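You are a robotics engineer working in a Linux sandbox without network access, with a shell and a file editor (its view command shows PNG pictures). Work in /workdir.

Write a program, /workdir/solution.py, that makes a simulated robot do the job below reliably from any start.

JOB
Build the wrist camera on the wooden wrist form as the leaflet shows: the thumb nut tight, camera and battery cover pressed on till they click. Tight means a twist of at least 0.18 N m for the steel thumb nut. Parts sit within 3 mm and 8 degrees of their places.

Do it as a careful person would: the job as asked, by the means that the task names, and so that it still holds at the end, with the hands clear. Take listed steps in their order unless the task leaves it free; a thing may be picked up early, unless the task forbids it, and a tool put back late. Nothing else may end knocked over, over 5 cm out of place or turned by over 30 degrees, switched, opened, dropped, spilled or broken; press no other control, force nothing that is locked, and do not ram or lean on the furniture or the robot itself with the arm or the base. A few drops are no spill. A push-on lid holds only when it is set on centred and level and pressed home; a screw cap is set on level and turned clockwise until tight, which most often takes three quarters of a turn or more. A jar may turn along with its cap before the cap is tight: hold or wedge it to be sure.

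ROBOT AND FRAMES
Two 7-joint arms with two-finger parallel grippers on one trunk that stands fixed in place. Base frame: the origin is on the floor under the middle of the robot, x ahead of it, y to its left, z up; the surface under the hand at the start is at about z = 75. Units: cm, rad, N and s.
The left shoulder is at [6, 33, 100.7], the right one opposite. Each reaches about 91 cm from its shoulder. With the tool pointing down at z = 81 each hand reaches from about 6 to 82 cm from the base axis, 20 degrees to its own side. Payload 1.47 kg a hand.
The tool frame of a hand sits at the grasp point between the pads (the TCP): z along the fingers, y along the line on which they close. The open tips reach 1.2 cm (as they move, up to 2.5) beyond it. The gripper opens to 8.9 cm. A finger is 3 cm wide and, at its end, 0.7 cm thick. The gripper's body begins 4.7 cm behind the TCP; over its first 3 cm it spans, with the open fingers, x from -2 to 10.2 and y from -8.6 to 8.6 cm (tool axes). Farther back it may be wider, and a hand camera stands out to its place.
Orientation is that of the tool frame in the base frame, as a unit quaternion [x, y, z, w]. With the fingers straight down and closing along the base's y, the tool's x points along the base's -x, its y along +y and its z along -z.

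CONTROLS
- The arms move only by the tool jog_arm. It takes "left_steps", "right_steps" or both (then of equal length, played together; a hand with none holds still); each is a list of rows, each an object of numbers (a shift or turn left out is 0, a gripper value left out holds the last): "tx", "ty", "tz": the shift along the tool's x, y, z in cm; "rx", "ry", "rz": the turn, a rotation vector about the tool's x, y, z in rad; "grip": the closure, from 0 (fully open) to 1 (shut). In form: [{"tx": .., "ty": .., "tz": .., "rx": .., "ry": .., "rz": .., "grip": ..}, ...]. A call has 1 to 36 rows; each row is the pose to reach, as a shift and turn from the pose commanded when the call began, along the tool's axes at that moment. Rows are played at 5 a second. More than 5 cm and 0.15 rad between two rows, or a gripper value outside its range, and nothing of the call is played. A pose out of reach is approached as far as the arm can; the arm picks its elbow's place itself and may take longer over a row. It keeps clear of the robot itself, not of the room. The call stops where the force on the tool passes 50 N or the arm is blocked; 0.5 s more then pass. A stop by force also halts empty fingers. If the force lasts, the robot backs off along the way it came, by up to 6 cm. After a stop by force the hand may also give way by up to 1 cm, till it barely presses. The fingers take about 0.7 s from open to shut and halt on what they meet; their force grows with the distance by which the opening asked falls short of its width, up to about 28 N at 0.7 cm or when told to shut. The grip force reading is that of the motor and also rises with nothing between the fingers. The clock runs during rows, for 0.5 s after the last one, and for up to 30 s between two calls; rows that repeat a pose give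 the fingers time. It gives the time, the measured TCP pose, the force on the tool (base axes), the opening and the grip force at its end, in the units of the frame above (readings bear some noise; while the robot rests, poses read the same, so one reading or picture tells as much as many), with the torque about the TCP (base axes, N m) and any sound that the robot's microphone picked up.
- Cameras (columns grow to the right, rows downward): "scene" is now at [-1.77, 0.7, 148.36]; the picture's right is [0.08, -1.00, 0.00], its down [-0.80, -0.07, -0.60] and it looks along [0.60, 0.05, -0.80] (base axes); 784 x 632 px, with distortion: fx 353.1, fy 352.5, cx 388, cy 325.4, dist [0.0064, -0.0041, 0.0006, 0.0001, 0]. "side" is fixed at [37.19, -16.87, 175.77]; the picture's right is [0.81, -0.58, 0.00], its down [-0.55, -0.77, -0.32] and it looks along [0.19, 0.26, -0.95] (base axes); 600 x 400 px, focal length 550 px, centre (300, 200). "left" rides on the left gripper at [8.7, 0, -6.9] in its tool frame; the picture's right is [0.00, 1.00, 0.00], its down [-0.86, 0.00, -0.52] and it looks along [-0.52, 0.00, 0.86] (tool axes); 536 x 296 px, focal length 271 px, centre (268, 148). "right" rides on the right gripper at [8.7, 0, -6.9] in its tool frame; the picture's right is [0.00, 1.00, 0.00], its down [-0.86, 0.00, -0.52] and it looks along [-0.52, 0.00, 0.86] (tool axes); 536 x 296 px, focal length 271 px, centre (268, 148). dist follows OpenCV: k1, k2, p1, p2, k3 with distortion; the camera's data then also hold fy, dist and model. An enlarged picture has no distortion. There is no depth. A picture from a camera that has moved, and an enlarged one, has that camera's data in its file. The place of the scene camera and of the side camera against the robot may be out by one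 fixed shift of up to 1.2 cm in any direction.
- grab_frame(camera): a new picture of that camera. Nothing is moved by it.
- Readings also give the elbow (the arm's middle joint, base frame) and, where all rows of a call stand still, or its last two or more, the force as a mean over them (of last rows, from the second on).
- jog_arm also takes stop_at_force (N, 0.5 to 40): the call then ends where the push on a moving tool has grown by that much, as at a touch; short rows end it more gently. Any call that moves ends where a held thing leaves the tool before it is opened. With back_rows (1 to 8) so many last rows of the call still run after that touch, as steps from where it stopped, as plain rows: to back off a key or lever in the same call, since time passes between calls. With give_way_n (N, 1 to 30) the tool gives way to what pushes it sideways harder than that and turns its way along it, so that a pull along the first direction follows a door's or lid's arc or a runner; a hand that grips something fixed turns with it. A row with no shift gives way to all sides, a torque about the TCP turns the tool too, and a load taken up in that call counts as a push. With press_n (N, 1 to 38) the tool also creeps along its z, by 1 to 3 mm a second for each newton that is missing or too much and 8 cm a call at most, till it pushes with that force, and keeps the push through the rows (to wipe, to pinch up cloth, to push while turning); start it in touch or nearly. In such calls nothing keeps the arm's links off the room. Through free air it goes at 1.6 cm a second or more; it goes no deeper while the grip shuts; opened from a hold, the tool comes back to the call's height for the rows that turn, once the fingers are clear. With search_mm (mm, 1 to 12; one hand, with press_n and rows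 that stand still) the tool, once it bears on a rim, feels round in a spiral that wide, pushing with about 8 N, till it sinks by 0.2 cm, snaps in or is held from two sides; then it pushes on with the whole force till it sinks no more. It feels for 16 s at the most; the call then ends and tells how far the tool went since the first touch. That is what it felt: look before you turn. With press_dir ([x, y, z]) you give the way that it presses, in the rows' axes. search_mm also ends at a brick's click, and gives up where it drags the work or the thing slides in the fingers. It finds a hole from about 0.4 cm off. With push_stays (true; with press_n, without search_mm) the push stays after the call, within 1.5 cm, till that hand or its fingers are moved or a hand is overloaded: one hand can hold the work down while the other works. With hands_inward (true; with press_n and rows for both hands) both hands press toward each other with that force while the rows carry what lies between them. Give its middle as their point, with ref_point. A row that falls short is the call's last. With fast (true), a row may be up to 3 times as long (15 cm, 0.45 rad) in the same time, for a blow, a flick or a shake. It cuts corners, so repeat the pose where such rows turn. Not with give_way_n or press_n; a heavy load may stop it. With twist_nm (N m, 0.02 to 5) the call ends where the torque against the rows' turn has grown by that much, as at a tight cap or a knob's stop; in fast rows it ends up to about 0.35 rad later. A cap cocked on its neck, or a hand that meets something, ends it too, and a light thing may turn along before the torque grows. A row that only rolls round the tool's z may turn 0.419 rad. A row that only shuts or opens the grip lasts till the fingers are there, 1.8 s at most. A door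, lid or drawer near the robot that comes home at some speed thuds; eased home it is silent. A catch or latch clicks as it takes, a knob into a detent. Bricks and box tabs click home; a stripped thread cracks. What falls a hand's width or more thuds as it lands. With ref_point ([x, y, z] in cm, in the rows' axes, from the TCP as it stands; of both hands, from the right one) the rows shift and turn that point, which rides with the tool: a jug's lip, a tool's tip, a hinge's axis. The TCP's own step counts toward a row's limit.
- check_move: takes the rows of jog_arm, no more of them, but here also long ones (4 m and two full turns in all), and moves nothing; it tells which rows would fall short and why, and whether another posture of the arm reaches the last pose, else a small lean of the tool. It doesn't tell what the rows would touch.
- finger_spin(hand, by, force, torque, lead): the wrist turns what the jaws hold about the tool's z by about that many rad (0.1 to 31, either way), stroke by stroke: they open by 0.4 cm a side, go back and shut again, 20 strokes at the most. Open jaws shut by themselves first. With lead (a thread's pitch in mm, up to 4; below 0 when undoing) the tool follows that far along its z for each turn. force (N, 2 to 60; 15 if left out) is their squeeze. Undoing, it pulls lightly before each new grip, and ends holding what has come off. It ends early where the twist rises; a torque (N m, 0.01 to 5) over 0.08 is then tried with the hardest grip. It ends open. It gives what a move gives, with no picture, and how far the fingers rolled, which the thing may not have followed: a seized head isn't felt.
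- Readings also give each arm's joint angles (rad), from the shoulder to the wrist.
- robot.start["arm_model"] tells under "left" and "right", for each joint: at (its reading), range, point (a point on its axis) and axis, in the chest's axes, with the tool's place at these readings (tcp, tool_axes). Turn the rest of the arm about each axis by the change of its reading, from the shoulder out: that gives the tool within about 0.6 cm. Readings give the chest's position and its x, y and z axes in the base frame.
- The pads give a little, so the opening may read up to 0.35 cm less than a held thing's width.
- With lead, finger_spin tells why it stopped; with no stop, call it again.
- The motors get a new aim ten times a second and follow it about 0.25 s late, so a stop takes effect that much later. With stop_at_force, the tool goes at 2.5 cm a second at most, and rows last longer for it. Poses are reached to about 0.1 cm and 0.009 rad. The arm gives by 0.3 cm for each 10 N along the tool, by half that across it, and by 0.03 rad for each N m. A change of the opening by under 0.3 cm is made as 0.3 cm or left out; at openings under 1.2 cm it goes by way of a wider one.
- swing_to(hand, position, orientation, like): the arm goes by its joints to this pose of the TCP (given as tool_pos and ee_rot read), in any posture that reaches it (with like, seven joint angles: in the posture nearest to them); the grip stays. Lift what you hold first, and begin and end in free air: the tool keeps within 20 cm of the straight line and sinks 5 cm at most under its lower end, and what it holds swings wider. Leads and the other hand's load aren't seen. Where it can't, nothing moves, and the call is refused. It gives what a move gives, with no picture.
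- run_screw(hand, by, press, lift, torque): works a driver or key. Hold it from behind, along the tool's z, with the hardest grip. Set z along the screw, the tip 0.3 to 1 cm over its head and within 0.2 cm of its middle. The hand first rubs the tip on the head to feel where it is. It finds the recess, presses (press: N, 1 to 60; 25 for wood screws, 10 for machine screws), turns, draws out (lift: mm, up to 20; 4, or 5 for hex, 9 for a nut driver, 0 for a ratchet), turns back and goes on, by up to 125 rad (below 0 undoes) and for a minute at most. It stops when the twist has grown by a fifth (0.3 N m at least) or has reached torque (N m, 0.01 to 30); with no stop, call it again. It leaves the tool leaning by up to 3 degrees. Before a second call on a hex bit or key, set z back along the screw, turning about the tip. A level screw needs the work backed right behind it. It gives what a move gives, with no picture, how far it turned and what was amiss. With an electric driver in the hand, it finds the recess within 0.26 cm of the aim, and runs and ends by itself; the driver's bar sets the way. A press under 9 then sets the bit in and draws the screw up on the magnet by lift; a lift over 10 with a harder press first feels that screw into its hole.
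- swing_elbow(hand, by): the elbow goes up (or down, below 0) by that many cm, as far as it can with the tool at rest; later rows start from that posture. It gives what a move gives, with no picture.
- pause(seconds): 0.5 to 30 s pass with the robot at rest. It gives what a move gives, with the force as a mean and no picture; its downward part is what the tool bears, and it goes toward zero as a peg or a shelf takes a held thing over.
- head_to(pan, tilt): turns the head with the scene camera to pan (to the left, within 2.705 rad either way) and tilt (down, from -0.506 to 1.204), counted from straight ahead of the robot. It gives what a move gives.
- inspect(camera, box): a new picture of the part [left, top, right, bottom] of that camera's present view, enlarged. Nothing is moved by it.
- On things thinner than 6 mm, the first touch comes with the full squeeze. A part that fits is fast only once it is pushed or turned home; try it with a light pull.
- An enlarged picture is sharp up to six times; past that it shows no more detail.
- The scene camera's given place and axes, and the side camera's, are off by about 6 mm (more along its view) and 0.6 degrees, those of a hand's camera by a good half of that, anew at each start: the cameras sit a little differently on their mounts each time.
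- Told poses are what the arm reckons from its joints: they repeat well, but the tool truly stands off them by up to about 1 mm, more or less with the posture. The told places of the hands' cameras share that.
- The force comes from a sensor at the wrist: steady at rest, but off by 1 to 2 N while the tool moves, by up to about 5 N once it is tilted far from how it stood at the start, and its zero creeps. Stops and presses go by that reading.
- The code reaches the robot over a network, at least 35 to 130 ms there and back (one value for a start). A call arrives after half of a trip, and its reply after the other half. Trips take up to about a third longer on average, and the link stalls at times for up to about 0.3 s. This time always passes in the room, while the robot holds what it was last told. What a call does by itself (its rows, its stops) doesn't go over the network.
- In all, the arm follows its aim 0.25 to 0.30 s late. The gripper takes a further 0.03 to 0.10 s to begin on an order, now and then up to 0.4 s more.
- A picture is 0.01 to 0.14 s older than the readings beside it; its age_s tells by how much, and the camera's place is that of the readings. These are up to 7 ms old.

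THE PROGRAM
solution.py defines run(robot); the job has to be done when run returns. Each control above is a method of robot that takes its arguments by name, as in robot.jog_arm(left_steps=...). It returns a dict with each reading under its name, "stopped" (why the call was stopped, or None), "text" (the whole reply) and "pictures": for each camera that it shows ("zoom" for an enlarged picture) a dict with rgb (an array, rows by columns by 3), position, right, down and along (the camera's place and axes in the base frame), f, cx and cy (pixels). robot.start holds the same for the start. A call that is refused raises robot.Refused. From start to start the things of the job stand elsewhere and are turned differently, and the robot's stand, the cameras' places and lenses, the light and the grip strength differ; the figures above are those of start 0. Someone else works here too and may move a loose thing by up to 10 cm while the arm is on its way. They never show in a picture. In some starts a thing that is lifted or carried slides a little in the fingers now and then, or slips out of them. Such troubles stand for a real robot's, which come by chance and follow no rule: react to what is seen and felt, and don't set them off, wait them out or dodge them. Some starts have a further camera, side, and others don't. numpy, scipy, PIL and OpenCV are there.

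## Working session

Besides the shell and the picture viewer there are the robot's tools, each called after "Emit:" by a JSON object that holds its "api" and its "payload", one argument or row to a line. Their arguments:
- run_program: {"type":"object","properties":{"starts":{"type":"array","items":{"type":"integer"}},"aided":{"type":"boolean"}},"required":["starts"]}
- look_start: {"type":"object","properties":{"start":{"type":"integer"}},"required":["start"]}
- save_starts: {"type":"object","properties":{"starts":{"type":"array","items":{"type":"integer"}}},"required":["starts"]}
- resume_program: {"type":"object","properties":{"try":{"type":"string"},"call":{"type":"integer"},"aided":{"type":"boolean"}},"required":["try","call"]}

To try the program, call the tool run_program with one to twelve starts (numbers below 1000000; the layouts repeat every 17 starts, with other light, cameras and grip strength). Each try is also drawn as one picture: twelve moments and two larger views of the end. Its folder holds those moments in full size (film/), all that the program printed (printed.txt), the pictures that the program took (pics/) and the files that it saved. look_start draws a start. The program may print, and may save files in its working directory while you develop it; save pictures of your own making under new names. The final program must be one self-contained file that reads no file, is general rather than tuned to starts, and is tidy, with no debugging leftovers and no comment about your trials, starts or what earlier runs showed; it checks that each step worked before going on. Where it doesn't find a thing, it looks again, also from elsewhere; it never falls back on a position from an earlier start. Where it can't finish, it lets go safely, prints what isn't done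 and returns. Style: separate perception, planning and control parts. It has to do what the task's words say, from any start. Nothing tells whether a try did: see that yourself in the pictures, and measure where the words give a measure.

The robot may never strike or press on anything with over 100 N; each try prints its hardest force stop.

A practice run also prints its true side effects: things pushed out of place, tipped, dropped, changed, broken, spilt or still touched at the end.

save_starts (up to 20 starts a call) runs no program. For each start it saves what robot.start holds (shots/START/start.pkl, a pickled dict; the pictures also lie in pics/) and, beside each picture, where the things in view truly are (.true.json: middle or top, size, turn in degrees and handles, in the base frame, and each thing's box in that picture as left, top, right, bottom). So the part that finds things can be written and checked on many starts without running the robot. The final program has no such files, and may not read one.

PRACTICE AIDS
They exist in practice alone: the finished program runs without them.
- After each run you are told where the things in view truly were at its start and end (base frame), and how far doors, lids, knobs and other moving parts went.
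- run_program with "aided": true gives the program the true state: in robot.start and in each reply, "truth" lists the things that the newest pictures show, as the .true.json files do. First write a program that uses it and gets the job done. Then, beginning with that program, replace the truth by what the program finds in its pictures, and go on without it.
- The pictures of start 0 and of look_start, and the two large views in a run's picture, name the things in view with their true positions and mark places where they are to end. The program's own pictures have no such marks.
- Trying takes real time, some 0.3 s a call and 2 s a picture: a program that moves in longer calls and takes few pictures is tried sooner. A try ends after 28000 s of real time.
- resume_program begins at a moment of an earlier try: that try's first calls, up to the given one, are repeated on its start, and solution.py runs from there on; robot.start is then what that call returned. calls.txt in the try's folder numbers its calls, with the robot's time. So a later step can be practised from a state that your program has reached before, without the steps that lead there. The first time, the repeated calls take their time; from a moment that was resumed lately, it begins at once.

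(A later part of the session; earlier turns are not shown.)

Emit:
{"api": "run_program", "payload": {
  "starts": [59,60,61,62,63,64,65,66],
  "aided": true
}}

```text
start 59: the program ran to its end; ended at 979 s after 581 calls; force stops 0; side effects: none; picture: runs/038_start59/film.png
truly, at the start (base frame, cm): wrist cuff middle [52.3, 10.2, 79.4], turned -97.0 degrees; camera bracket middle [66.0, 31.8, 75.8], turned -129.0 degrees; marker block middle [52.2, 37.6, 76.6], turned 101.0 degrees; camera battery middle [58.2, -8.9, 76.3], turned 37.0 degrees; steel thumb nut middle [65.8, 19.7, 75.7], turned -48.0 degrees; camera body middle [73.5, -1.7, 76.7], turned 80.0 degrees; battery cover middle [66.1, -19.6, 75.8], turned 3.0 degrees; charging box middle [62.0, -52.0, 79.1], turned -90.0 degrees
truly, at the end (base frame, cm): wrist cuff middle [63.5, 12.0, 81.6], turned 91.0 degrees; camera bracket middle [63.3, 8.2, 82.0], turned -92.0 degrees; marker block middle [63.5, 12.0, 83.3], turned 88.0 degrees; camera battery middle [63.3, 4.8, 84.6], turned -92.0 degrees; steel thumb nut middle [63.5, 12.0, 85.6], turned 78.0 degrees; camera body middle [62.9, 4.8, 83.4], turned -92.0 degrees; battery cover middle [63.2, 4.8, 85.7], turned 88.0 degrees; drive card middle [45.0, 67.3, 77.1], turned 0.0 degrees; cooler fan middle [33.5, 70.0, 75.6], turned -100.0 degrees; charging box middle [62.0, -52.0, 79.1], turned -90.0 degrees
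Setback: the camera bracket slipped out of the fingers.
Setback: the camera body slipped out of the fingers.
Setback: the battery cover slipped out of the fingers.
The wrist camera is built.

start 60: the program ran to its end; ended at 660 s after 473 calls; force stops 0; side effects: none; picture: runs/038_start60/film.png
truly, at the start (base frame, cm): wrist cuff middle [44.7, 0.2, 79.4], turned -81.0 degrees; camera bracket middle [66.9, 20.4, 75.8], turned 142.0 degrees; marker block middle [33.4, 7.3, 76.6], turned -33.0 degrees; camera battery middle [35.9, -25.2, 76.3], turned 24.0 degrees; steel thumb nut middle [72.9, -5.4, 75.7], turned -61.0 degrees; camera body middle [57.9, -25.2, 76.7], turned -84.0 degrees; battery cover middle [49.9, -13.1, 75.8], turned -122.0 degrees; charging box lid middle [62.5, -39.5, 76.7], turned 0.0 degrees
truly, at the end (base frame, cm): wrist cuff middle [58.4, 2.0, 81.6], turned 90.0 degrees; camera bracket middle [58.4, -1.7, 82.0], turned -90.0 degrees; marker block middle [58.4, 2.0, 83.3], turned -90.0 degrees; camera battery middle [58.4, -5.2, 84.6], turned -90.0 degrees; steel thumb nut middle [58.4, 2.0, 85.6], turned -59.0 degrees; camera body middle [58.1, -5.2, 83.4], turned -90.0 degrees; battery cover middle [58.4, -5.2, 85.7], turned -90.0 degrees; drive card middle [40.0, 57.3, 77.1], turned 0.0 degrees; cooler fan middle [28.5, 60.0, 75.6], turned -100.0 degrees; memory stick middle [40.0, 60.9, 77.4], turned -90.0 degrees; card holder middle [40.0, 63.5, 76.0], turned -90.0 degrees; black thumb nut middle [50.0, 58.5, 75.7], turned 90.0 degrees; heat sink middle [28.5, 70.0, 76.0], turned -84.0 degrees; charging box lid middle [62.5, -39.5, 76.7], turned 0.0 degrees; black thumb nut middle [55.5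, 58.5, 75.7], turned 90.0 degrees
Setback: the battery cover is not quite where it was taken to be.
The wrist camera is built.

start 61: the program ran to its end; ended at 825 s after 533 calls; force stops 0; side effects: none; picture: runs/038_start61/film.png
truly, at the start (base frame, cm): wrist cuff middle [50.7, 8.2, 79.4], turned -102.0 degrees; camera bracket middle [70.7, 17.1, 75.8], turned 96.0 degrees; marker block middle [49.1, 21.4, 76.6], turned -50.0 degrees; camera battery middle [66.2, -24.7, 76.3], turned -61.0 degrees; steel thumb nut middle [49.6, -25.0, 75.7], turned -71.0 degrees; camera body middle [46.8, -4.1, 76.7], turned -139.0 degrees; battery cover middle [64.0, -13.6, 75.8], turned -149.0 degrees
truly, at the end (base frame, cm): wrist cuff middle [58.4, 2.0, 81.6], turned -90.0 degrees; camera bracket middle [58.4, -1.8, 82.0], turned -91.0 degrees; marker block middle [58.4, 2.0, 83.3], turned -91.0 degrees; camera battery middle [58.4, -5.2, 84.6], turned -91.0 degrees; steel thumb nut middle [58.4, 2.0, 85.6], turned -40.0 degrees; camera body middle [58.0, -5.2, 83.4], turned -91.0 degrees; battery cover middle [58.4, -5.2, 85.7], turned -91.0 degrees; drive card middle [40.0, 57.3, 77.1], turned 0.0 degrees; cooler fan middle [28.5, 60.0, 75.6], turned -100.0 degrees; memory stick middle [40.0, 60.9, 77.4], turned -90.0 degrees; card holder middle [40.0, 63.5, 76.0], turned -90.0 degrees; black thumb nut middle [50.0, 58.5, 75.7], turned 90.0 degrees; heat sink middle [28.5, 70.0, 76.0], turned -84.0 degrees; charging box lid middle [62.5, -39.5, 76.7], turned 0.0 degrees
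Setback: the camera bracket slipped out of the fingers.
Setback: the camera body slipped out of the fingers.
The wrist camera is built.

start 62: the program ran to its end; ended at 703 s after 511 calls; force stops 0; side effects: none; picture: runs/038_start62/film.png
truly, at the start (base frame, cm): wrist cuff middle [63.6, 8.7, 79.4], turned -12.0 degrees; camera bracket middle [68.7, 22.4, 75.8], turned 77.0 degrees; marker block middle [53.7, 21.4, 76.6], turned 110.0 degrees; camera battery middle [71.7, -16.9, 76.3], turned 176.0 degrees; steel thumb nut middle [46.8, -7.8, 75.7], turned -57.0 degrees; camera body middle [63.0, -14.7, 76.7], turned 136.0 degrees; battery cover middle [50.8, -20.0, 75.8], turned 156.0 degrees
truly, at the end (base frame, cm): wrist cuff middle [58.5, 2.0, 81.6], turned -91.0 degrees; camera bracket middle [58.6, -1.8, 82.0], turned -90.0 degrees; marker block middle [58.5, 2.0, 83.3], turned 89.0 degrees; camera battery middle [58.6, -5.2, 84.6], turned -89.0 degrees; steel thumb nut middle [58.5, 2.0, 85.6], turned -3.0 degrees; camera body middle [58.2, -5.2, 83.4], turned -90.0 degrees; battery cover middle [58.6, -5.2, 85.7], turned 90.0 degrees; drive card middle [40.0, 57.3, 77.1], turned 0.0 degrees; cooler fan middle [28.5, 60.0, 75.6], turned -100.0 degrees; memory stick middle [40.0, 60.9, 77.4], turned -90.0 degrees; card holder middle [40.0, 63.5, 76.0], turned -90.0 degrees; black thumb nut middle [50.0, 58.5, 75.7], turned 90.0 degrees; heat sink middle [28.5, 70.0, 76.0], turned -84.0 degrees; charging box lid middle [62.5, -39.5, 76.7], turned 0.0 degrees
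Setback: the thumb nut no longer lies where it did.
The wrist camera is built.

start 63: the program ran to its end; ended at 685 s after 466 calls; force stops 0; side effects: none; picture: runs/038_start63/film.png
truly, at the start (base frame, cm): wrist cuff middle [69.1, -17.5, 79.4], turned -117.0 degrees; camera bracket middle [62.8, 10.6, 75.8], turned -89.0 degrees; marker block middle [53.6, 8.0, 76.6], turned -50.0 degrees; camera battery middle [40.5, -4.0, 76.3], turned 50.0 degrees; steel thumb nut middle [72.8, -0.1, 75.7], turned 129.0 degrees; camera body middle [43.7, -17.9, 76.7], turned -34.0 degrees; battery cover middle [57.3, -34.1, 75.8], turned -129.0 degrees
truly, at the end (base frame, cm): wrist cuff middle [58.5, -3.0, 81.6], turned -89.0 degrees; camera bracket middle [58.5, -6.7, 82.0], turned -92.0 degrees; marker block middle [58.6, -3.0, 83.3], turned -91.0 degrees; steel thumb nut middle [58.5, -3.0, 85.6], turned -109.0 degrees; camera body middle [58.0, -10.2, 83.4], turned -92.0 degrees; battery cover middle [58.4, -10.2, 85.7], turned 88.0 degrees; drive card middle [40.0, 52.3, 77.1], turned 0.0 degrees; cooler fan middle [28.5, 55.0, 75.6], turned -100.0 degrees; memory stick middle [40.0, 55.9, 77.4], turned -90.0 degrees; card holder middle [40.0, 58.5, 76.0], turned -90.0 degrees; black thumb nut middle [50.0, 53.5, 75.7], turned 90.0 degrees; heat sink middle [28.5, 65.0, 76.0], turned -84.0 degrees; black thumb nut middle [55.5, 53.5, 75.7], turned 90.0 degrees; charging box lid middle [62.5, -44.5, 76.7], turned 0.0 degrees
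The wrist camera is built.

start 64: the program ran to its end; ended at 832 s after 524 calls; force stops 0; side effects: none; picture: runs/038_start64/film.png
truly, at the start (base frame, cm): wrist cuff middle [68.3, 11.1, 79.4], turned 160.0 degrees; camera bracket middle [75.6, 33.9, 75.8], turned 112.0 degrees; marker block middle [42.8, 18.6, 76.6], turned -109.0 degrees; camera battery middle [56.4, 24.0, 76.3], turned -51.0 degrees; steel thumb nut middle [56.8, -4.4, 75.7], turned 76.0 degrees; camera body middle [44.0, -1.2, 76.7], turned -179.0 degrees; battery cover middle [51.6, -16.4, 75.8], turned 123.0 degrees; charging box lid middle [62.5, -29.5, 76.7], turned 0.0 degrees
truly, at the end (base frame, cm): wrist cuff middle [58.5, 12.0, 81.6], turned -89.0 degrees; camera bracket middle [58.5, 8.2, 82.0], turned -90.0 degrees; marker block middle [58.5, 12.0, 83.3], turned -90.0 degrees; camera battery middle [58.5, 4.8, 84.6], turned -90.0 degrees; steel thumb nut middle [58.5, 12.0, 85.6], turned -100.0 degrees; camera body middle [58.2, 4.8, 83.4], turned -90.0 degrees; battery cover middle [58.5, 4.8, 85.7], turned 90.0 degrees; charging box middle [57.0, -52.0, 79.1], turned -90.0 degrees; drive card middle [40.0, 67.3, 77.1], turned 0.0 degrees; cooler fan middle [28.5, 70.0, 75.6], turned -100.0 degrees; memory stick middle [40.0, 70.9, 77.4], turned -90.0 degrees; charging box lid middle [62.5, -29.5, 76.7], turned 0.0 degrees
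Setback: the camera bracket slipped out of the fingers.
Setback: the battery slipped out of the fingers.
The wrist camera is built.

start 65: the program ran to its end; ended at 824 s after 530 calls; force stops 0; side effects: none; picture: runs/038_start65/film.png
truly, at the start (base frame, cm): wrist cuff middle [44.7, 13.8, 79.4], turned -145.0 degrees; camera bracket middle [64.0, 18.4, 75.8], turned 80.0 degrees; marker block middle [52.2, 21.6, 76.6], turned -92.0 degrees; camera battery middle [50.2, -9.8, 76.3], turned 4.0 degrees; steel thumb nut middle [70.4, -23.6, 75.7], turned 50.0 degrees; camera body middle [70.8, -8.2, 76.7], turned 31.0 degrees; battery cover middle [56.4, -18.2, 75.8], turned -55.0 degrees; charging box lid middle [62.5, -39.5, 76.7], turned 0.0 degrees
truly, at the end (base frame, cm): wrist cuff middle [58.4, 2.0, 81.6], turned -89.0 degrees; camera bracket middle [58.4, -1.8, 82.0], turned -91.0 degrees; marker block middle [58.5, 2.0, 83.3], turned -90.0 degrees; camera battery middle [58.4, -5.2, 84.6], turned -92.0 degrees; steel thumb nut middle [58.4, 2.0, 85.6], turned -96.0 degrees; camera body middle [58.0, -5.2, 83.4], turned -91.0 degrees; battery cover middle [58.4, -5.2, 85.7], turned 89.0 degrees; drive card middle [40.0, 57.3, 77.1], turned 0.0 degrees; cooler fan middle [28.5, 60.0, 75.6], turned -100.0 degrees; memory stick middle [40.0, 60.9, 77.4], turned -90.0 degrees; card holder middle [40.0, 63.5, 76.0], turned -90.0 degrees; black thumb nut middle [50.0, 58.5, 75.7], turned 90.0 degrees; heat sink middle [28.5, 70.0, 76.0], turned -84.0 degrees; charging box lid middle [62.5, -39.5, 76.7], turned 0.0 degrees
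Setback: the marker block slipped out of the fingers.
Setback: the marker block no longer lies where it did.
The wrist camera is built.

start 66: the program ran to its end; ended at 941 s after 563 calls; force stops 0; side effects: none; picture: runs/038_start66/film.png
truly, at the start (base frame, cm): wrist cuff middle [44.2, -4.8, 79.4], turned -109.0 degrees; camera bracket middle [65.2, 27.1, 75.8], turned -5.0 degrees; marker block middle [60.6, 15.9, 76.6], turned 161.0 degrees; camera battery middle [74.7, -25.2, 76.3], turned -28.0 degrees; steel thumb nut middle [45.5, 17.7, 75.7], turned 76.0 degrees; camera body middle [68.7, -6.3, 76.7], turned -166.0 degrees; battery cover middle [59.7, -19.4, 75.8], turned -171.0 degrees; charging box lid middle [62.5, -39.5, 76.7], turned 0.0 degrees
truly, at the end (base frame, cm): wrist cuff middle [58.4, 2.0, 81.6], turned 89.0 degrees; camera bracket middle [58.5, -1.8, 82.0], turned -91.0 degrees; marker block middle [58.5, 2.0, 83.3], turned 89.0 degrees; camera battery middle [58.4, -5.2, 84.6], turned 89.0 degrees; steel thumb nut middle [58.4, 2.0, 85.6], turned -67.0 degrees; camera body middle [58.1, -5.2, 83.4], turned -91.0 degrees; battery cover middle [58.4, -5.2, 85.7], turned -91.0 degrees; drive card middle [40.0, 57.3, 77.1], turned 0.0 degrees; cooler fan middle [28.5, 60.0, 75.6], turned -100.0 degrees; memory stick middle [40.0, 60.9, 77.4], turned -90.0 degrees; card holder middle [40.0, 63.5, 76.0], turned -90.0 degrees; black thumb nut middle [50.0, 58.5, 75.7], turned 90.0 degrees; heat sink middle [28.5, 70.0, 76.0], turned -84.0 degrees; charging box lid middle [62.5, -39.5, 76.7], turned 0.0 degrees
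Setback: the wrist cuff slipped out of the fingers.
Setback: the wrist cuff slipped out of the fingers.
Setback: the camera body slipped out of the fingers.
The wrist camera is built.
```

```bash
cd /workdir/dev; ls; wc -l src/*; grep -n straighten ../runs/038_start59/log.txt | head -20; grep "end real" ../runs/038_start63/log.txt; ls ../runs | tail -25
```

```text
all17.py
b1.pkl
b1.py
b2.pkl
b2.py
body.pkl
build.sh
bundle.py
cross.py
dd.py
ds.py
dv.py
e1.py
e10.py
e2.py
e3.py
e4.py
e5.py
e6.py
e7.py
e8.py
e9.py
ed.py
fa.py
fitlib.py
fp.py
h1.py
hunt.pkl
hunt.py
hunt2.py
kin.py
lg.py
lint.py
mA.py
mB.py
mkbody.py
mkset.py
mkx.py
mont.py
np1.py
o1
o2
ovm.py
pins.pkl
plan1.py
plan2.py
plan3.py
pm.py
pm2.py
pmodels.py
pt.py
pv.py
r1.py
r2.py
r3.py
r4.py
r5.py
rect.py
ring0.pkl
ring1.pkl
rp.py
show.py
sm.sh
sol_013.py
sol_036.py
sp.py
src
src_v13
src_v20
src_v22
src_v23
src_v26
src_v33
src_v35
sup.py
sv
t1.py
t10.py
t11.py
t2.py
t20.py
t3.py
t4.py
t5.py
t6.py
t7.py
t8.py
t9.py
tc.py
tl.py
tm.py
trace.py
vis.py
vote.py
x1.py
xbase.py
xdrop.py
xgen.py
xw.py
y1.py
y2.py
   118 src/10_geometry.py
   447 src/20_models.py
   615 src/30_perception.py
   421 src/40_planning.py
   149 src/50_control.py
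   479 src/60_job.py
  2229 total
440:[ 451  742.3] straighten begins aside -0.53  truth c[62.6, 4.8, 83.5] yaw-94.0 tilt0 z[81.7, 85.2] nut  truth c[63.4, 11.9, 85.6] yaw77.0 tilt0 z[84.9, 86.4]
443:[ 453  746.7] straighten ends aside -0.16  truth c[63.0, 4.8, 83.5] yaw-91.0 tilt0 z[81.7, 85.2]
564:[ 571  963.2] straighten begins aside -0.49  truth c[63.1, 4.8, 85.7] yaw87.0 tilt0 z[84.9, 86.5] nut  truth c[63.4, 11.9, 85.7] yaw78.0 tilt0 z[84.9, 86.4]
567:[ 573  967.6] straighten ends aside -0.19  truth c[63.3, 4.8, 85.7] yaw89.0 tilt0 z[84.9, 86.5]
[ 466  685.4] end real 458 cuff truth c[58.5, -3.0, 81.6] yaw-89.0 tilt0 z[77.2, 86.0] | bracket truth c[58.5, -6.7, 82.0] yaw-92.0 tilt0 z[81.2, 82.9] | block truth c[58.6, -3.0, 83.3] yaw-91.0 tilt0 z[81.7, 84.9] | nut truth c[58.5, -3.0, 85.6] yaw-109.0 tilt0 z[84.9, 86.4] | body truth c[58.0, -10.2, 83.4] yaw-92.0 tilt0 z[81.7, 85.2] | battery truth c[58.4, -10.1, 84.6] yaw-92.0 tilt0 z[83.3, 86.0] | cover truth c[58.4, -10.2, 85.7] yaw88.0 tilt0 z[84.9, 86.5]
035_start54
035_start55
035_start56
035_start57
035_start58
036_start100
036_start101
036_start102
036_start103
036_start104
036_start105
036_start106
036_start107
036_start108
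036_start109
037_start100
037_start106
038_start59
038_start60
038_start61
038_start62
038_start63
038_start64
038_start65
038_start66
```

```bash
cd /workdir/dev; cat src/60_job.py
```

```text
# ======================================================================================
# The job
# ======================================================================================

STATIONS = [(hand, downward(*place)) for hand, *place in (
    ("left", 58, 17, 105, 0.25), ("left", 33, 17, 108, 0.1), ("right", 58, -17, 105, -0.25),
    ("right", 33, -17, 108, -0.1), ("right", 48, -4, 104, -1.2), ("right", 52, -28, 103, 1.4),
    ("left", 48, 4, 104, 1.2), ("left", 52, 28, 103, -1.4), ("left", 58, 0, 101, 2.8),
    ("left", 24, 12, 108, 0.0), ("right", 24, -12, 108, 0.0))]
CLOSE_RING = ((0.8, 22, 0.25), (2.0, 15, 0.4), (3.3, 20, 0.2), (4.6, 15, 0.4), (5.4, 21, 0.3))
WIDE_RING = ((0.7, 25, 0.35), (2.0, 21, 0.5), (3.2, 24, 0.4), (4.4, 21, 0.55), (5.5, 25, 0.4))
RING_TURNS = (0.0, 0.35, -0.35, 0.15)
NUDGES = ((0, 0, 0), (0, 0, 0), (0, 0, 0.035), (0, 0, -0.035), (0.1, 0, 0), (-0.1, 0, 0), (0, 0.1, 0), (0, -0.1, 0))
TIGHT = 0.28
SAG = 2.0


class Job:
    def __init__(self, robot):
        self.arms = {hand: Arm(robot, hand) for hand in HANDS}
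        self.scene = Scene()
        self.planner = Planner(self.scene, {hand: arm.kinematics for hand, arm in self.arms.items()})
        self.done, self.fastened = [], []
        self.vain_searches = 0

    # ---- getting about ----

    def travel(self, arm, target, opening=None):
        arm.follow(self.planner.route(arm.hand, arm.pose, target, arm.outline(), 3.0 if arm.load else 4.5), opening)

    def convey(self, arm, target):
        """Take the held part to a pose, just above the table for as long as the way is free."""
        arm.follow(self.planner.low_way(arm.hand, arm.pose, target @ inverse(arm.load_pose), arm.outline()))
        self.check_load(arm)
        self.travel(arm, arm.kinematics.drawn_in(target @ inverse(arm.load_pose)))
        self.check_load(arm)

    def fly(self, arm, target):
        """Take the hand straight up and then by the joints to a pose aloft; where one way fails, the other is tried."""
        high = self.planner.aloft(arm.hand, arm.pose)
        if np.linalg.norm(high[:3, 3] - arm.pose[:3, 3]) > 2:
            try:
                self.travel(arm, high)
            except NoWay:
                arm.swing(high)
        try:
            arm.swing(target)
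        except NoWay:
            self.travel(arm, target)

    def park(self, *arms):
        for arm in arms:
            if not arm.parked:
                side = arm.kinematics.side
                self.fly(arm, downward(30, 38 * side, TABLE + 30, 1.3 * side))
                arm.parked = True

    def send(self, arm, target, opening):
        """Take the empty hand to any pose, with the other one out of its way."""
        self.park(*(other for other in self.arms.values() if other is not arm))
        self.fly(arm, self.planner.aloft(arm.hand, target))
        self.travel(arm, target, opening)

    def tour(self, hand, poses):
        """Take the open hand to those of the poses that it can get to; yields its arm at each."""
        go = self.send
        for pose in poses:
            try:
                go(self.arms[hand], pose, OPENING)
            except NoWay:
                go = self.send
            else:
                go = self.travel
                yield self.arms[hand]

    def views_of(self, thing, hand, poses, margin):
        views = [arm.look_at(thing, self.scene.poses[thing], margin) for arm in self.tour(hand, poses)]
        if not views:
            raise NoWay(f"the {hand} hand cannot get a view of the {thing.name}")
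        return views

    def tour_round(self, place):
        hand, turn = self.planner.nearest_hand(place), RING_TURNS[self.vain_searches]
        return self.tour(hand, self.planner.viewpoints(hand, place, np.add(WIDE_RING, (turn, 0, 0))))

    def visit(self, stations):
        for hand, pose in stations:
            yield from self.tour(hand, [self.arms[hand].kinematics.drawn_in(pose)])

    # ---- finding things ----

    def sight(self, arm, wanted, sightings):
        """Add what the hand's camera shows of the wanted things to the sightings."""
        scene, view = self.scene, arm.look()
        scene.table.add(view)
        scene.table.note_leaflets(view)
        middle = scene.poses[FORM][:2, 3] if FORM in scene.poses else view.tool[:2, 3]
        groups = scene.table.candidates(view, [thing for thing in wanted if thing not in assign(sightings, 0.72)])
        for group in sorted(groups, key=lambda group: np.linalg.norm(group[0][1] - middle)):
            sure = assign(sightings, 0.72)
            known, place = {**scene.poses, **sure}, np.r_[group[0][1], TABLE + 2]
            group = [(thing, spot) for thing, spot in group if thing not in sure]
            if not group or any(np.linalg.norm(carry(pose, thing.spot[:3])[:2] - place[:2]) < 2.5
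                                for thing, pose in known.items()):
                continue
            close = arm.zoom(place[None], max(thing.shape.radius for thing, _ in group) + 2)
            others = [(thing.shape, pose) for thing, pose in known.items()]
            for thing, spot in group:
                rating, pose = recognise(thing, spot, close, 0.8 * thing.spot[3] + 0.5, others)
                if pose is not None:
                    pose, settled = right_way_round(thing, pose, [close], others, thing.twins if thing is BODY else ())
                    sightings.append((rating if settled else min(rating, 0.55), thing, pose))

    def search(self, wanted, at_least):
        """Look from one station after another till the wanted things are found standing on the table."""
        sightings = []
        for count, arm in enumerate(self.visit(STATIONS), 1):
            self.sight(arm, wanted, sightings)
            if count >= at_least and len(assign(sightings, 0.72 if count < 2 else 0.62)) == len(wanted):
                break
        self.scene.poses.update(assign(sightings, CONVINCING))

    def examine(self, part, place):
        """The best fit of the part near the place, as seen from all round."""
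        views = [arm.zoom(place[None], 1.25 * part.shape.radius + 1.2) for arm in self.tour_round(place)]
        views = [view for view in views if view.shows(place[None])[0]]
        return pin_down(part, place, views, self.scene.poses) if len(views) > 1 else Fit(None, 0.0, 0.0)

    def fits_of(self, part):
        """Fits of the part wherever it seems to be: round its last place first, then all over the table."""
        scene, views, tried = self.scene, [], []
        rounds = [self.tour_round(scene.last_places[part])] if part in scene.last_places else []
        for arms in rounds + [self.visit(STATIONS[:4]), self.visit(STATIONS[4:])]:
            for arm in arms:
                views.append(arm.look())
                scene.table.add(views[-1])
            places = stray_places(part, views, scene.poses, scene.table)
            for place in islice((place for place in places if all(np.linalg.norm(place - old) > 2.5 for old in tried)), 3):
                tried.append(place)
                yield self.examine(part, place)

    def find(self, part):
        """Look for a part that may lie anywhere and in any way."""
        best = Fit(None, 0.0, 0.0)
        for fit in self.fits_of(part):
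            best = max(best, fit, key=lambda fit: fit.support)
            if best.support > 0.64:
                break
        if best.support < 0.55:
            self.vain_searches += 1
            raise Setback(f"the {part.name} is nowhere to be seen")
        self.vain_searches = 0
        self.scene.put(part, best.pose)

    def learn_table(self, arm):
        """Let the hand's camera learn how it shows the table's colour."""
        self.send(arm, downward(42, 15 * arm.kinematics.side, TABLE + 30, 0), OPENING)
        arm.camera.learn_table(arm.look())

    def calibrate_camera(self, arm):
        """Let the hand's camera learn from the wrist form how it sits on its mount."""
        if FORM not in self.scene.poses:
            self.search([FORM], 1)
        if FORM not in self.scene.poses:
            raise Setback("the wrist form is nowhere to be seen")
        form = self.scene.poses[FORM]
        poses = self.planner.viewpoints(arm.hand, carry(form, FORM.spot[:3]), CLOSE_RING)
        fit = calibrate(arm.camera, FORM, form, self.views_of(FORM, arm.hand, poses, 2.0))
        if fit.support < 0.55:
            arm.camera.correction = np.eye(4)
            self.scene.take(FORM)
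            raise Setback("the wrist form does not look as expected")
        arm.camera.calibrated = True
        self.scene.poses[FORM] = fit.pose

    def measure(self, views):
        """Note where this hand sees the form and the parts on it, and see that the last loose one is still there."""
        assembly = self.scene.assembly()
        fits, support = fit_assembly(assembly, views, self.scene.others(*assembly))
        if support < 0.35:
            raise Setback("the work on the form does not look as expected")
        self.scene.poses.update({thing: fit.pose for thing, fit in fits.items()})
        last = list(fits)[-1]
        if last is not FORM and last not in self.fastened and fits[last].seen > 0.3 and fits[last].support < 0.3:
            self.lose(last, "is not on its seat")

    def lose(self, part, why):
        self.scene.take(part)
        if part in self.done:
            self.done.remove(part)
        raise Setback(f"the {part.name} {why}")

    def locate(self, arm, part):
        """Look closely at a part that is about to be taken, and note its pose."""
        scene = self.scene
        expected, others = scene.poses[part], scene.others(part)
        view = arm.look_at(part, expected, 2.0)
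        if part in scene.fitted:
            return self.measure([view])
        fit = fit_pose(part.shape, expected, [view], others, NEARLY_AS_IT_LIES if part.lie_in(expected) else NEARLY_SO)
        rated = [(fit.support, part.settled(fit.pose))]
        if part.stands(expected):
            rated.append(recognise(part, carry(expected, part.spot[:3]), view, 1.5, others))
        rating, pose = max(rated, key=lambda entry: entry[0])
        if rating < (CONVINCING if part.stands(expected) else 0.4):
            self.lose(part, "no longer lies where it did")
        if part.stands(expected):
            pose = part.like(pose, expected)
            if part is BODY:
                pose = min(pose, pose @ BODY.twins[0], key=lambda twin: apart(twin, expected)[1])
                pose = right_way_round(part, pose, [view], others, BODY.twins)[0]
        scene.poses[part] = pose
        if np.any(apart(pose, expected) > (0.8, 0.15)):
            raise Setback(f"the {part.name} is not quite where it was taken to be")

    # ---- taking and leaving a part ----

    def grasp(self, arm, transfer):
        part, grip, scene = transfer.part, transfer.grip, self.scene

        def tool(height):
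            pose = scene.poses[part] @ transfer.grasp
            return shift(*way_out(pose) * height) @ pose

        headroom = transfer.headroom(scene.poses[part])
        self.planner.tried.append(tool(0))
        self.send(arm, arm.kinematics.drawn_in(tool(headroom) @ shift(z=-4)), grip.opening)
        self.locate(arm, part)
        arm.move(arm.kinematics.drawn_in(tool(headroom)))
        self.locate(arm, part)
        arm.transfer = transfer
        if arm.lower(tool(0), 0.25, 6, way_out(tool(0))) and arm.pose[2, 3] > tool(0.25)[2, 3]:
            raise Setback(f"the fingers met something on their way to the {part.name}")
        arm.close()
        view = arm.look_at(part, scene.poses[part])
        fit = fit_pose(part.shape, scene.poses[part], [view], scene.others(part))
        if abs(arm.opening - grip.width + 0.1) > 0.35 or transfer.onto_seat and fit.support < 0.4:
            raise Setback(f"the fingers did not close on the {part.name}")
        self.planner.tried.pop()
        if fit.support > 0.4:
            scene.poses[part] = fit.pose

    def lift(self, arm):
        part, scene = arm.transfer.part, self.scene
        pose = scene.poses[part]
        arm.look()
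        arm.load, arm.load_pose = part, inverse(arm.pose) @ pose
        scene.take(part)
        if part.lie_in(pose):
            scene.table.mark(scene.last_places[part], np.hypot(*part.shape.size[:2]) / 2 + 1.5, bare=True)
        self.raise_load(arm)

    def raise_load(self, arm):
        height = self.planner.clear_height(carry(arm.pose @ arm.load_pose, arm.load.shape.points))
        arm.move(arm.kinematics.drawn_in(shift(z=height) @ arm.pose), 0.5)

    def check_load(self, arm, may_turn=True):
        """Note how the part sits in the fingers now. Where the picture leaves that unclear, the part is
        reckoned to hang low, and is not brought onto its seat."""
        part, transfer = arm.load, arm.transfer
        view = arm.look_at(part, arm.pose @ arm.load_pose, 1.2)
        fit = fit_held(part.shape, view.tool @ arm.load_pose, view, self.scene.others(), may_turn)
        clear = fit.support > 0.45
        arm.load_pose = inverse(view.tool) @ (fit.pose if clear else shift(z=-SAG) @ view.tool @ inverse(transfer.grasp))
        if transfer.onto_seat and not clear:
            raise Setback(f"the {part.name} has shifted in the fingers")

    def rest_load(self, arm):
        self.scene.poses[arm.load] = arm.pose @ arm.load_pose
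        arm.load = None

    def withdraw(self, arm):
        """Open the fingers and take them up off the part."""
        transfer, arm.transfer = arm.transfer, None
        arm.open_to(transfer.grip.opening)
        arm.rise(transfer.headroom(arm.pose @ inverse(transfer.grasp)) + 0.2, 0.7)

    def set_down(self, arm, transfer):
        part, scene, arm.transfer = transfer.part, self.scene, transfer
        self.planner.tried.append(transfer.target @ transfer.grasp)
        self.convey(arm, shift(z=2.0) @ transfer.target)
        arm.lower(shift(z=-0.8 - SAG) @ transfer.target @ inverse(arm.load_pose), 0.15, 4)
        self.check_load(arm)
        pose = arm.pose @ arm.load_pose
        if part.bottom(pose) > TABLE + 0.7:
            scene.table.mark(carry(pose, part.shape.middle), 3.0, bare=False)
            raise Setback(f"the place chosen for the {part.name} is not free")
        self.planner.tried.pop()
        self.rest_load(arm)
        self.withdraw(arm)
        scene.poses[part] = part.settled(pose)
        if not part.lie_in(pose):
            scene.take(part)

    # ---- fitting a part ----

    def survey(self, arm, transfer):
        """Look at the seat with the hand that will bring the part, turned as it will be then."""
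        part = transfer.part
        above = shift(z=part.entry + 2.5) @ transfer.target @ transfer.grasp
        poses = [arm.kinematics.drawn_in(above @ shift(y=y)) for y in (-5.0, 0.0, 5.0)]
        poses = [pose for pose in poses if self.scene.clearance(carry(pose, hand_points(OPENING))) > 1.0]
        self.measure(self.views_of(part.base, arm.hand, poses, 1.5))

    def insert(self, arm, transfer):
        """Bring the held part onto its seat."""
        part, scene = transfer.part, self.scene
        seat = part.like(scene.seat(part), transfer.target)

        def tool(height, x=0.0, y=0.0, yaw=0.0):
            return seat @ upright(x, y, height, yaw) @ inverse(arm.load_pose)

        self.convey(arm, shift(z=part.entry + 1.4) @ seat)
        arm.lower(tool(part.entry + 0.7), 0.2, 5)
        self.check_load(arm)
        for nudge in NUDGES:
            arm.lower(tool(-0.3, *nudge), 0.12, 5)
            self.check_load(arm, may_turn=False)
            if arm.pose[2, 3] < tool(part.rest + 0.2)[2, 3]:
                self.rest_load(arm)
                scene.fitted.append(part)
                return
            arm.rise(0.6, 0.3)
            self.check_load(arm)
        raise Setback(f"the {part.name} will not go down onto its seat")

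    def screw_down(self, arm):
        """Turn the nut down the stud, stroke by stroke, till it is tight."""
        scene, grip = self.scene, arm.transfer.grip
        (start, stroke), seat = self.planner.stroke(arm.hand, grip), scene.seat(NUT)

        def tool(turn):
            height = scene.poses[NUT][2, 3] - seat[2, 3] - THREAD_LEAD * turn
            return shift(z=max(0.0, height)) @ start @ upright(0, 0, 0, turn)

        def take_new_grip():
            arm.open_to(grip.opening)
            arm.move(frame(downward(0, 0, 0, tool_heading(arm.pose))[:3, :3], tool(0)[:3, 3]))
            arm.roll(tool(0))
            arm.close()
            if abs(arm.opening - grip.width) > 0.3:
                self.lose(NUT, "is not on the stud")

        for _ in range(round(58 / stroke)):
            take_new_grip()
            snug = arm.roll(tool(stroke), twist_nm=0.08)
            turned = wrap(tool_heading(start) - tool_heading(arm.pose))
            scene.poses[NUT] = shift(z=-THREAD_LEAD * turned) @ scene.poses[NUT]
            if snug and scene.poses[NUT][2, 3] < seat[2, 3] + 0.25:
                take_new_grip()
                if arm.wring(0.05, round(stroke / 0.06), TIGHT):
                    arm.wring(0.05, 1, TIGHT)
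                    arm.wring(-0.012, 5, 0.03)
                    return
                if arm.spin_tight(TIGHT):
                    return
        self.lose(NUT, "does not get tight")

    def press_home(self, arm):
        def clicked():
            return any(arm.clicked for arm in self.arms.values())

        held = inverse(arm.pose) @ self.scene.poses[arm.transfer.part]
        for force in (25, 34):
            if not clicked():
                arm.press(force)
        arm.press(2, 1.2)
        if not clicked():
            self.lift(arm)
            raise Setback(f"the {arm.load.name} did not click")
        self.straighten(arm, held)

    def straighten(self, arm, held):
        """The nut drags the bracket round on its pegs. Ease it back into line by the part that has just clicked on."""
        scene = self.scene
        for _ in range(2):
            angle = scene.out_of_line(arm.pose @ held)
            if abs(angle) > 0.012:
                arm.jog(between(arm.pose, scene.round_stud(arm.pose, -angle), 0.0, 0.05), stop_at_force=7)
        turn = scene.out_of_line(arm.pose @ held) - scene.out_of_line(scene.seat(arm.transfer.part))
        scene.poses.update({part: scene.round_stud(scene.poses[part], turn) for part in scene.fitted})

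    def inspect(self, arm, transfer):
        """Look at the part from two sides to see that it sits on its seat."""
        part, scene, views = transfer.part, self.scene, []
        scene.poses[part] = scene.seat(part)
        for y in both(4.0):
            pose = shift(z=part.shape.size[2] + 2.5) @ transfer.target @ transfer.grasp @ shift(y=y)
            self.travel(arm, arm.kinematics.drawn_in(pose), OPENING)
            views.append(arm.look_at(part, scene.poses[part], 1.5))
        self.measure(views)
        fit = fit_pose(part.shape, scene.poses[part], views, scene.others(part), ANYHOW)
        if fit.support < 0.4 or not sits_at(part, fit.pose, scene.seat(part), 0.3):
            self.lose(part, "does not sit on its seat")

    def advance(self, part):
        """Make the next transfer of the part; if that brings it onto its seat, fasten it there."""
        scene = self.scene
        if part not in scene.poses:
            self.find(part)
        transfer = self.planner.transfer(part)
        arm = self.arms[transfer.hand]
        if not transfer.onto_seat:
            self.grasp(arm, transfer)
            self.lift(arm)
            return self.set_down(arm, transfer)
        if part in scene.fitted:
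            self.grasp(arm, transfer)
        else:
            self.survey(arm, transfer)
            self.grasp(arm, transfer)
            self.fastened = [other for other in self.fastened if other is not part]
            for each in self.arms.values():
                each.clicked = False
            self.lift(arm)
            self.insert(arm, transfer)
        if part.rest and part not in self.fastened:
            (self.screw_down if part is NUT else self.press_home)(arm)
            self.fastened.append(part)
        self.withdraw(arm)
        self.inspect(arm, transfer)
        self.done.append(part)

    # ---- the whole ----

    def let_go(self, arm):
        """After a setback, put down what the hand holds and take it clear."""
        if arm.load:
            try:
                self.raise_load(arm)
                self.set_down(arm, self.planner.put_aside(arm.transfer))
            except NoWay:
                self.fly(arm, self.planner.aloft(arm.hand, arm.pose))
                raise
        elif arm.transfer:
            part = arm.transfer.part
            if part not in self.scene.poses:
                self.scene.last_places[part] = arm.pose[:3, 3]
            self.withdraw(arm)

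    def attempt(self, step, *arguments):
        """Free the hands and take the step; tells whether that went without a setback.
        Pictures that the sums can make nothing of count as one too."""
        try:
            for arm in self.arms.values():
                self.let_go(arm)
            step(*arguments)
        except (Setback, ArithmeticError, LookupError, ValueError, cv2.error) as setback:
            print(f"Setback: {setback}.")
            return False
        return True

    def persist(self, step, *arguments):
        return any(self.attempt(step, *arguments) for _ in range(4))

    def prepare(self):
        """Get to know both cameras and the table; tells whether that worked."""
        steps = [(self.park, *self.arms.values()), *product((self.learn_table, self.calibrate_camera), self.arms.values()),
                 (self.search, PARTS, 4)]
        return all(self.persist(*step) for step in steps)

    def build(self):
        """Fit the parts in the leaflet's order, till all are on or one has had too many tries."""
        tries = dict.fromkeys(PARTS, 20)
        while len(self.done) < len(PARTS) and self.vain_searches < len(RING_TURNS):
            part = PARTS[len(self.done)]
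            if not tries[part]:
                break
            tries[part] -= 1
            self.attempt(self.advance, part)


def run(robot):
    job = Job(robot)
    if job.prepare():
        job.build()
    job.persist(job.park, *job.arms.values())
    missing = [part.name for part in PARTS if part not in job.done]
    print("Not fitted: " + ", ".join(missing) + "." if missing else "The wrist camera is built.")
```

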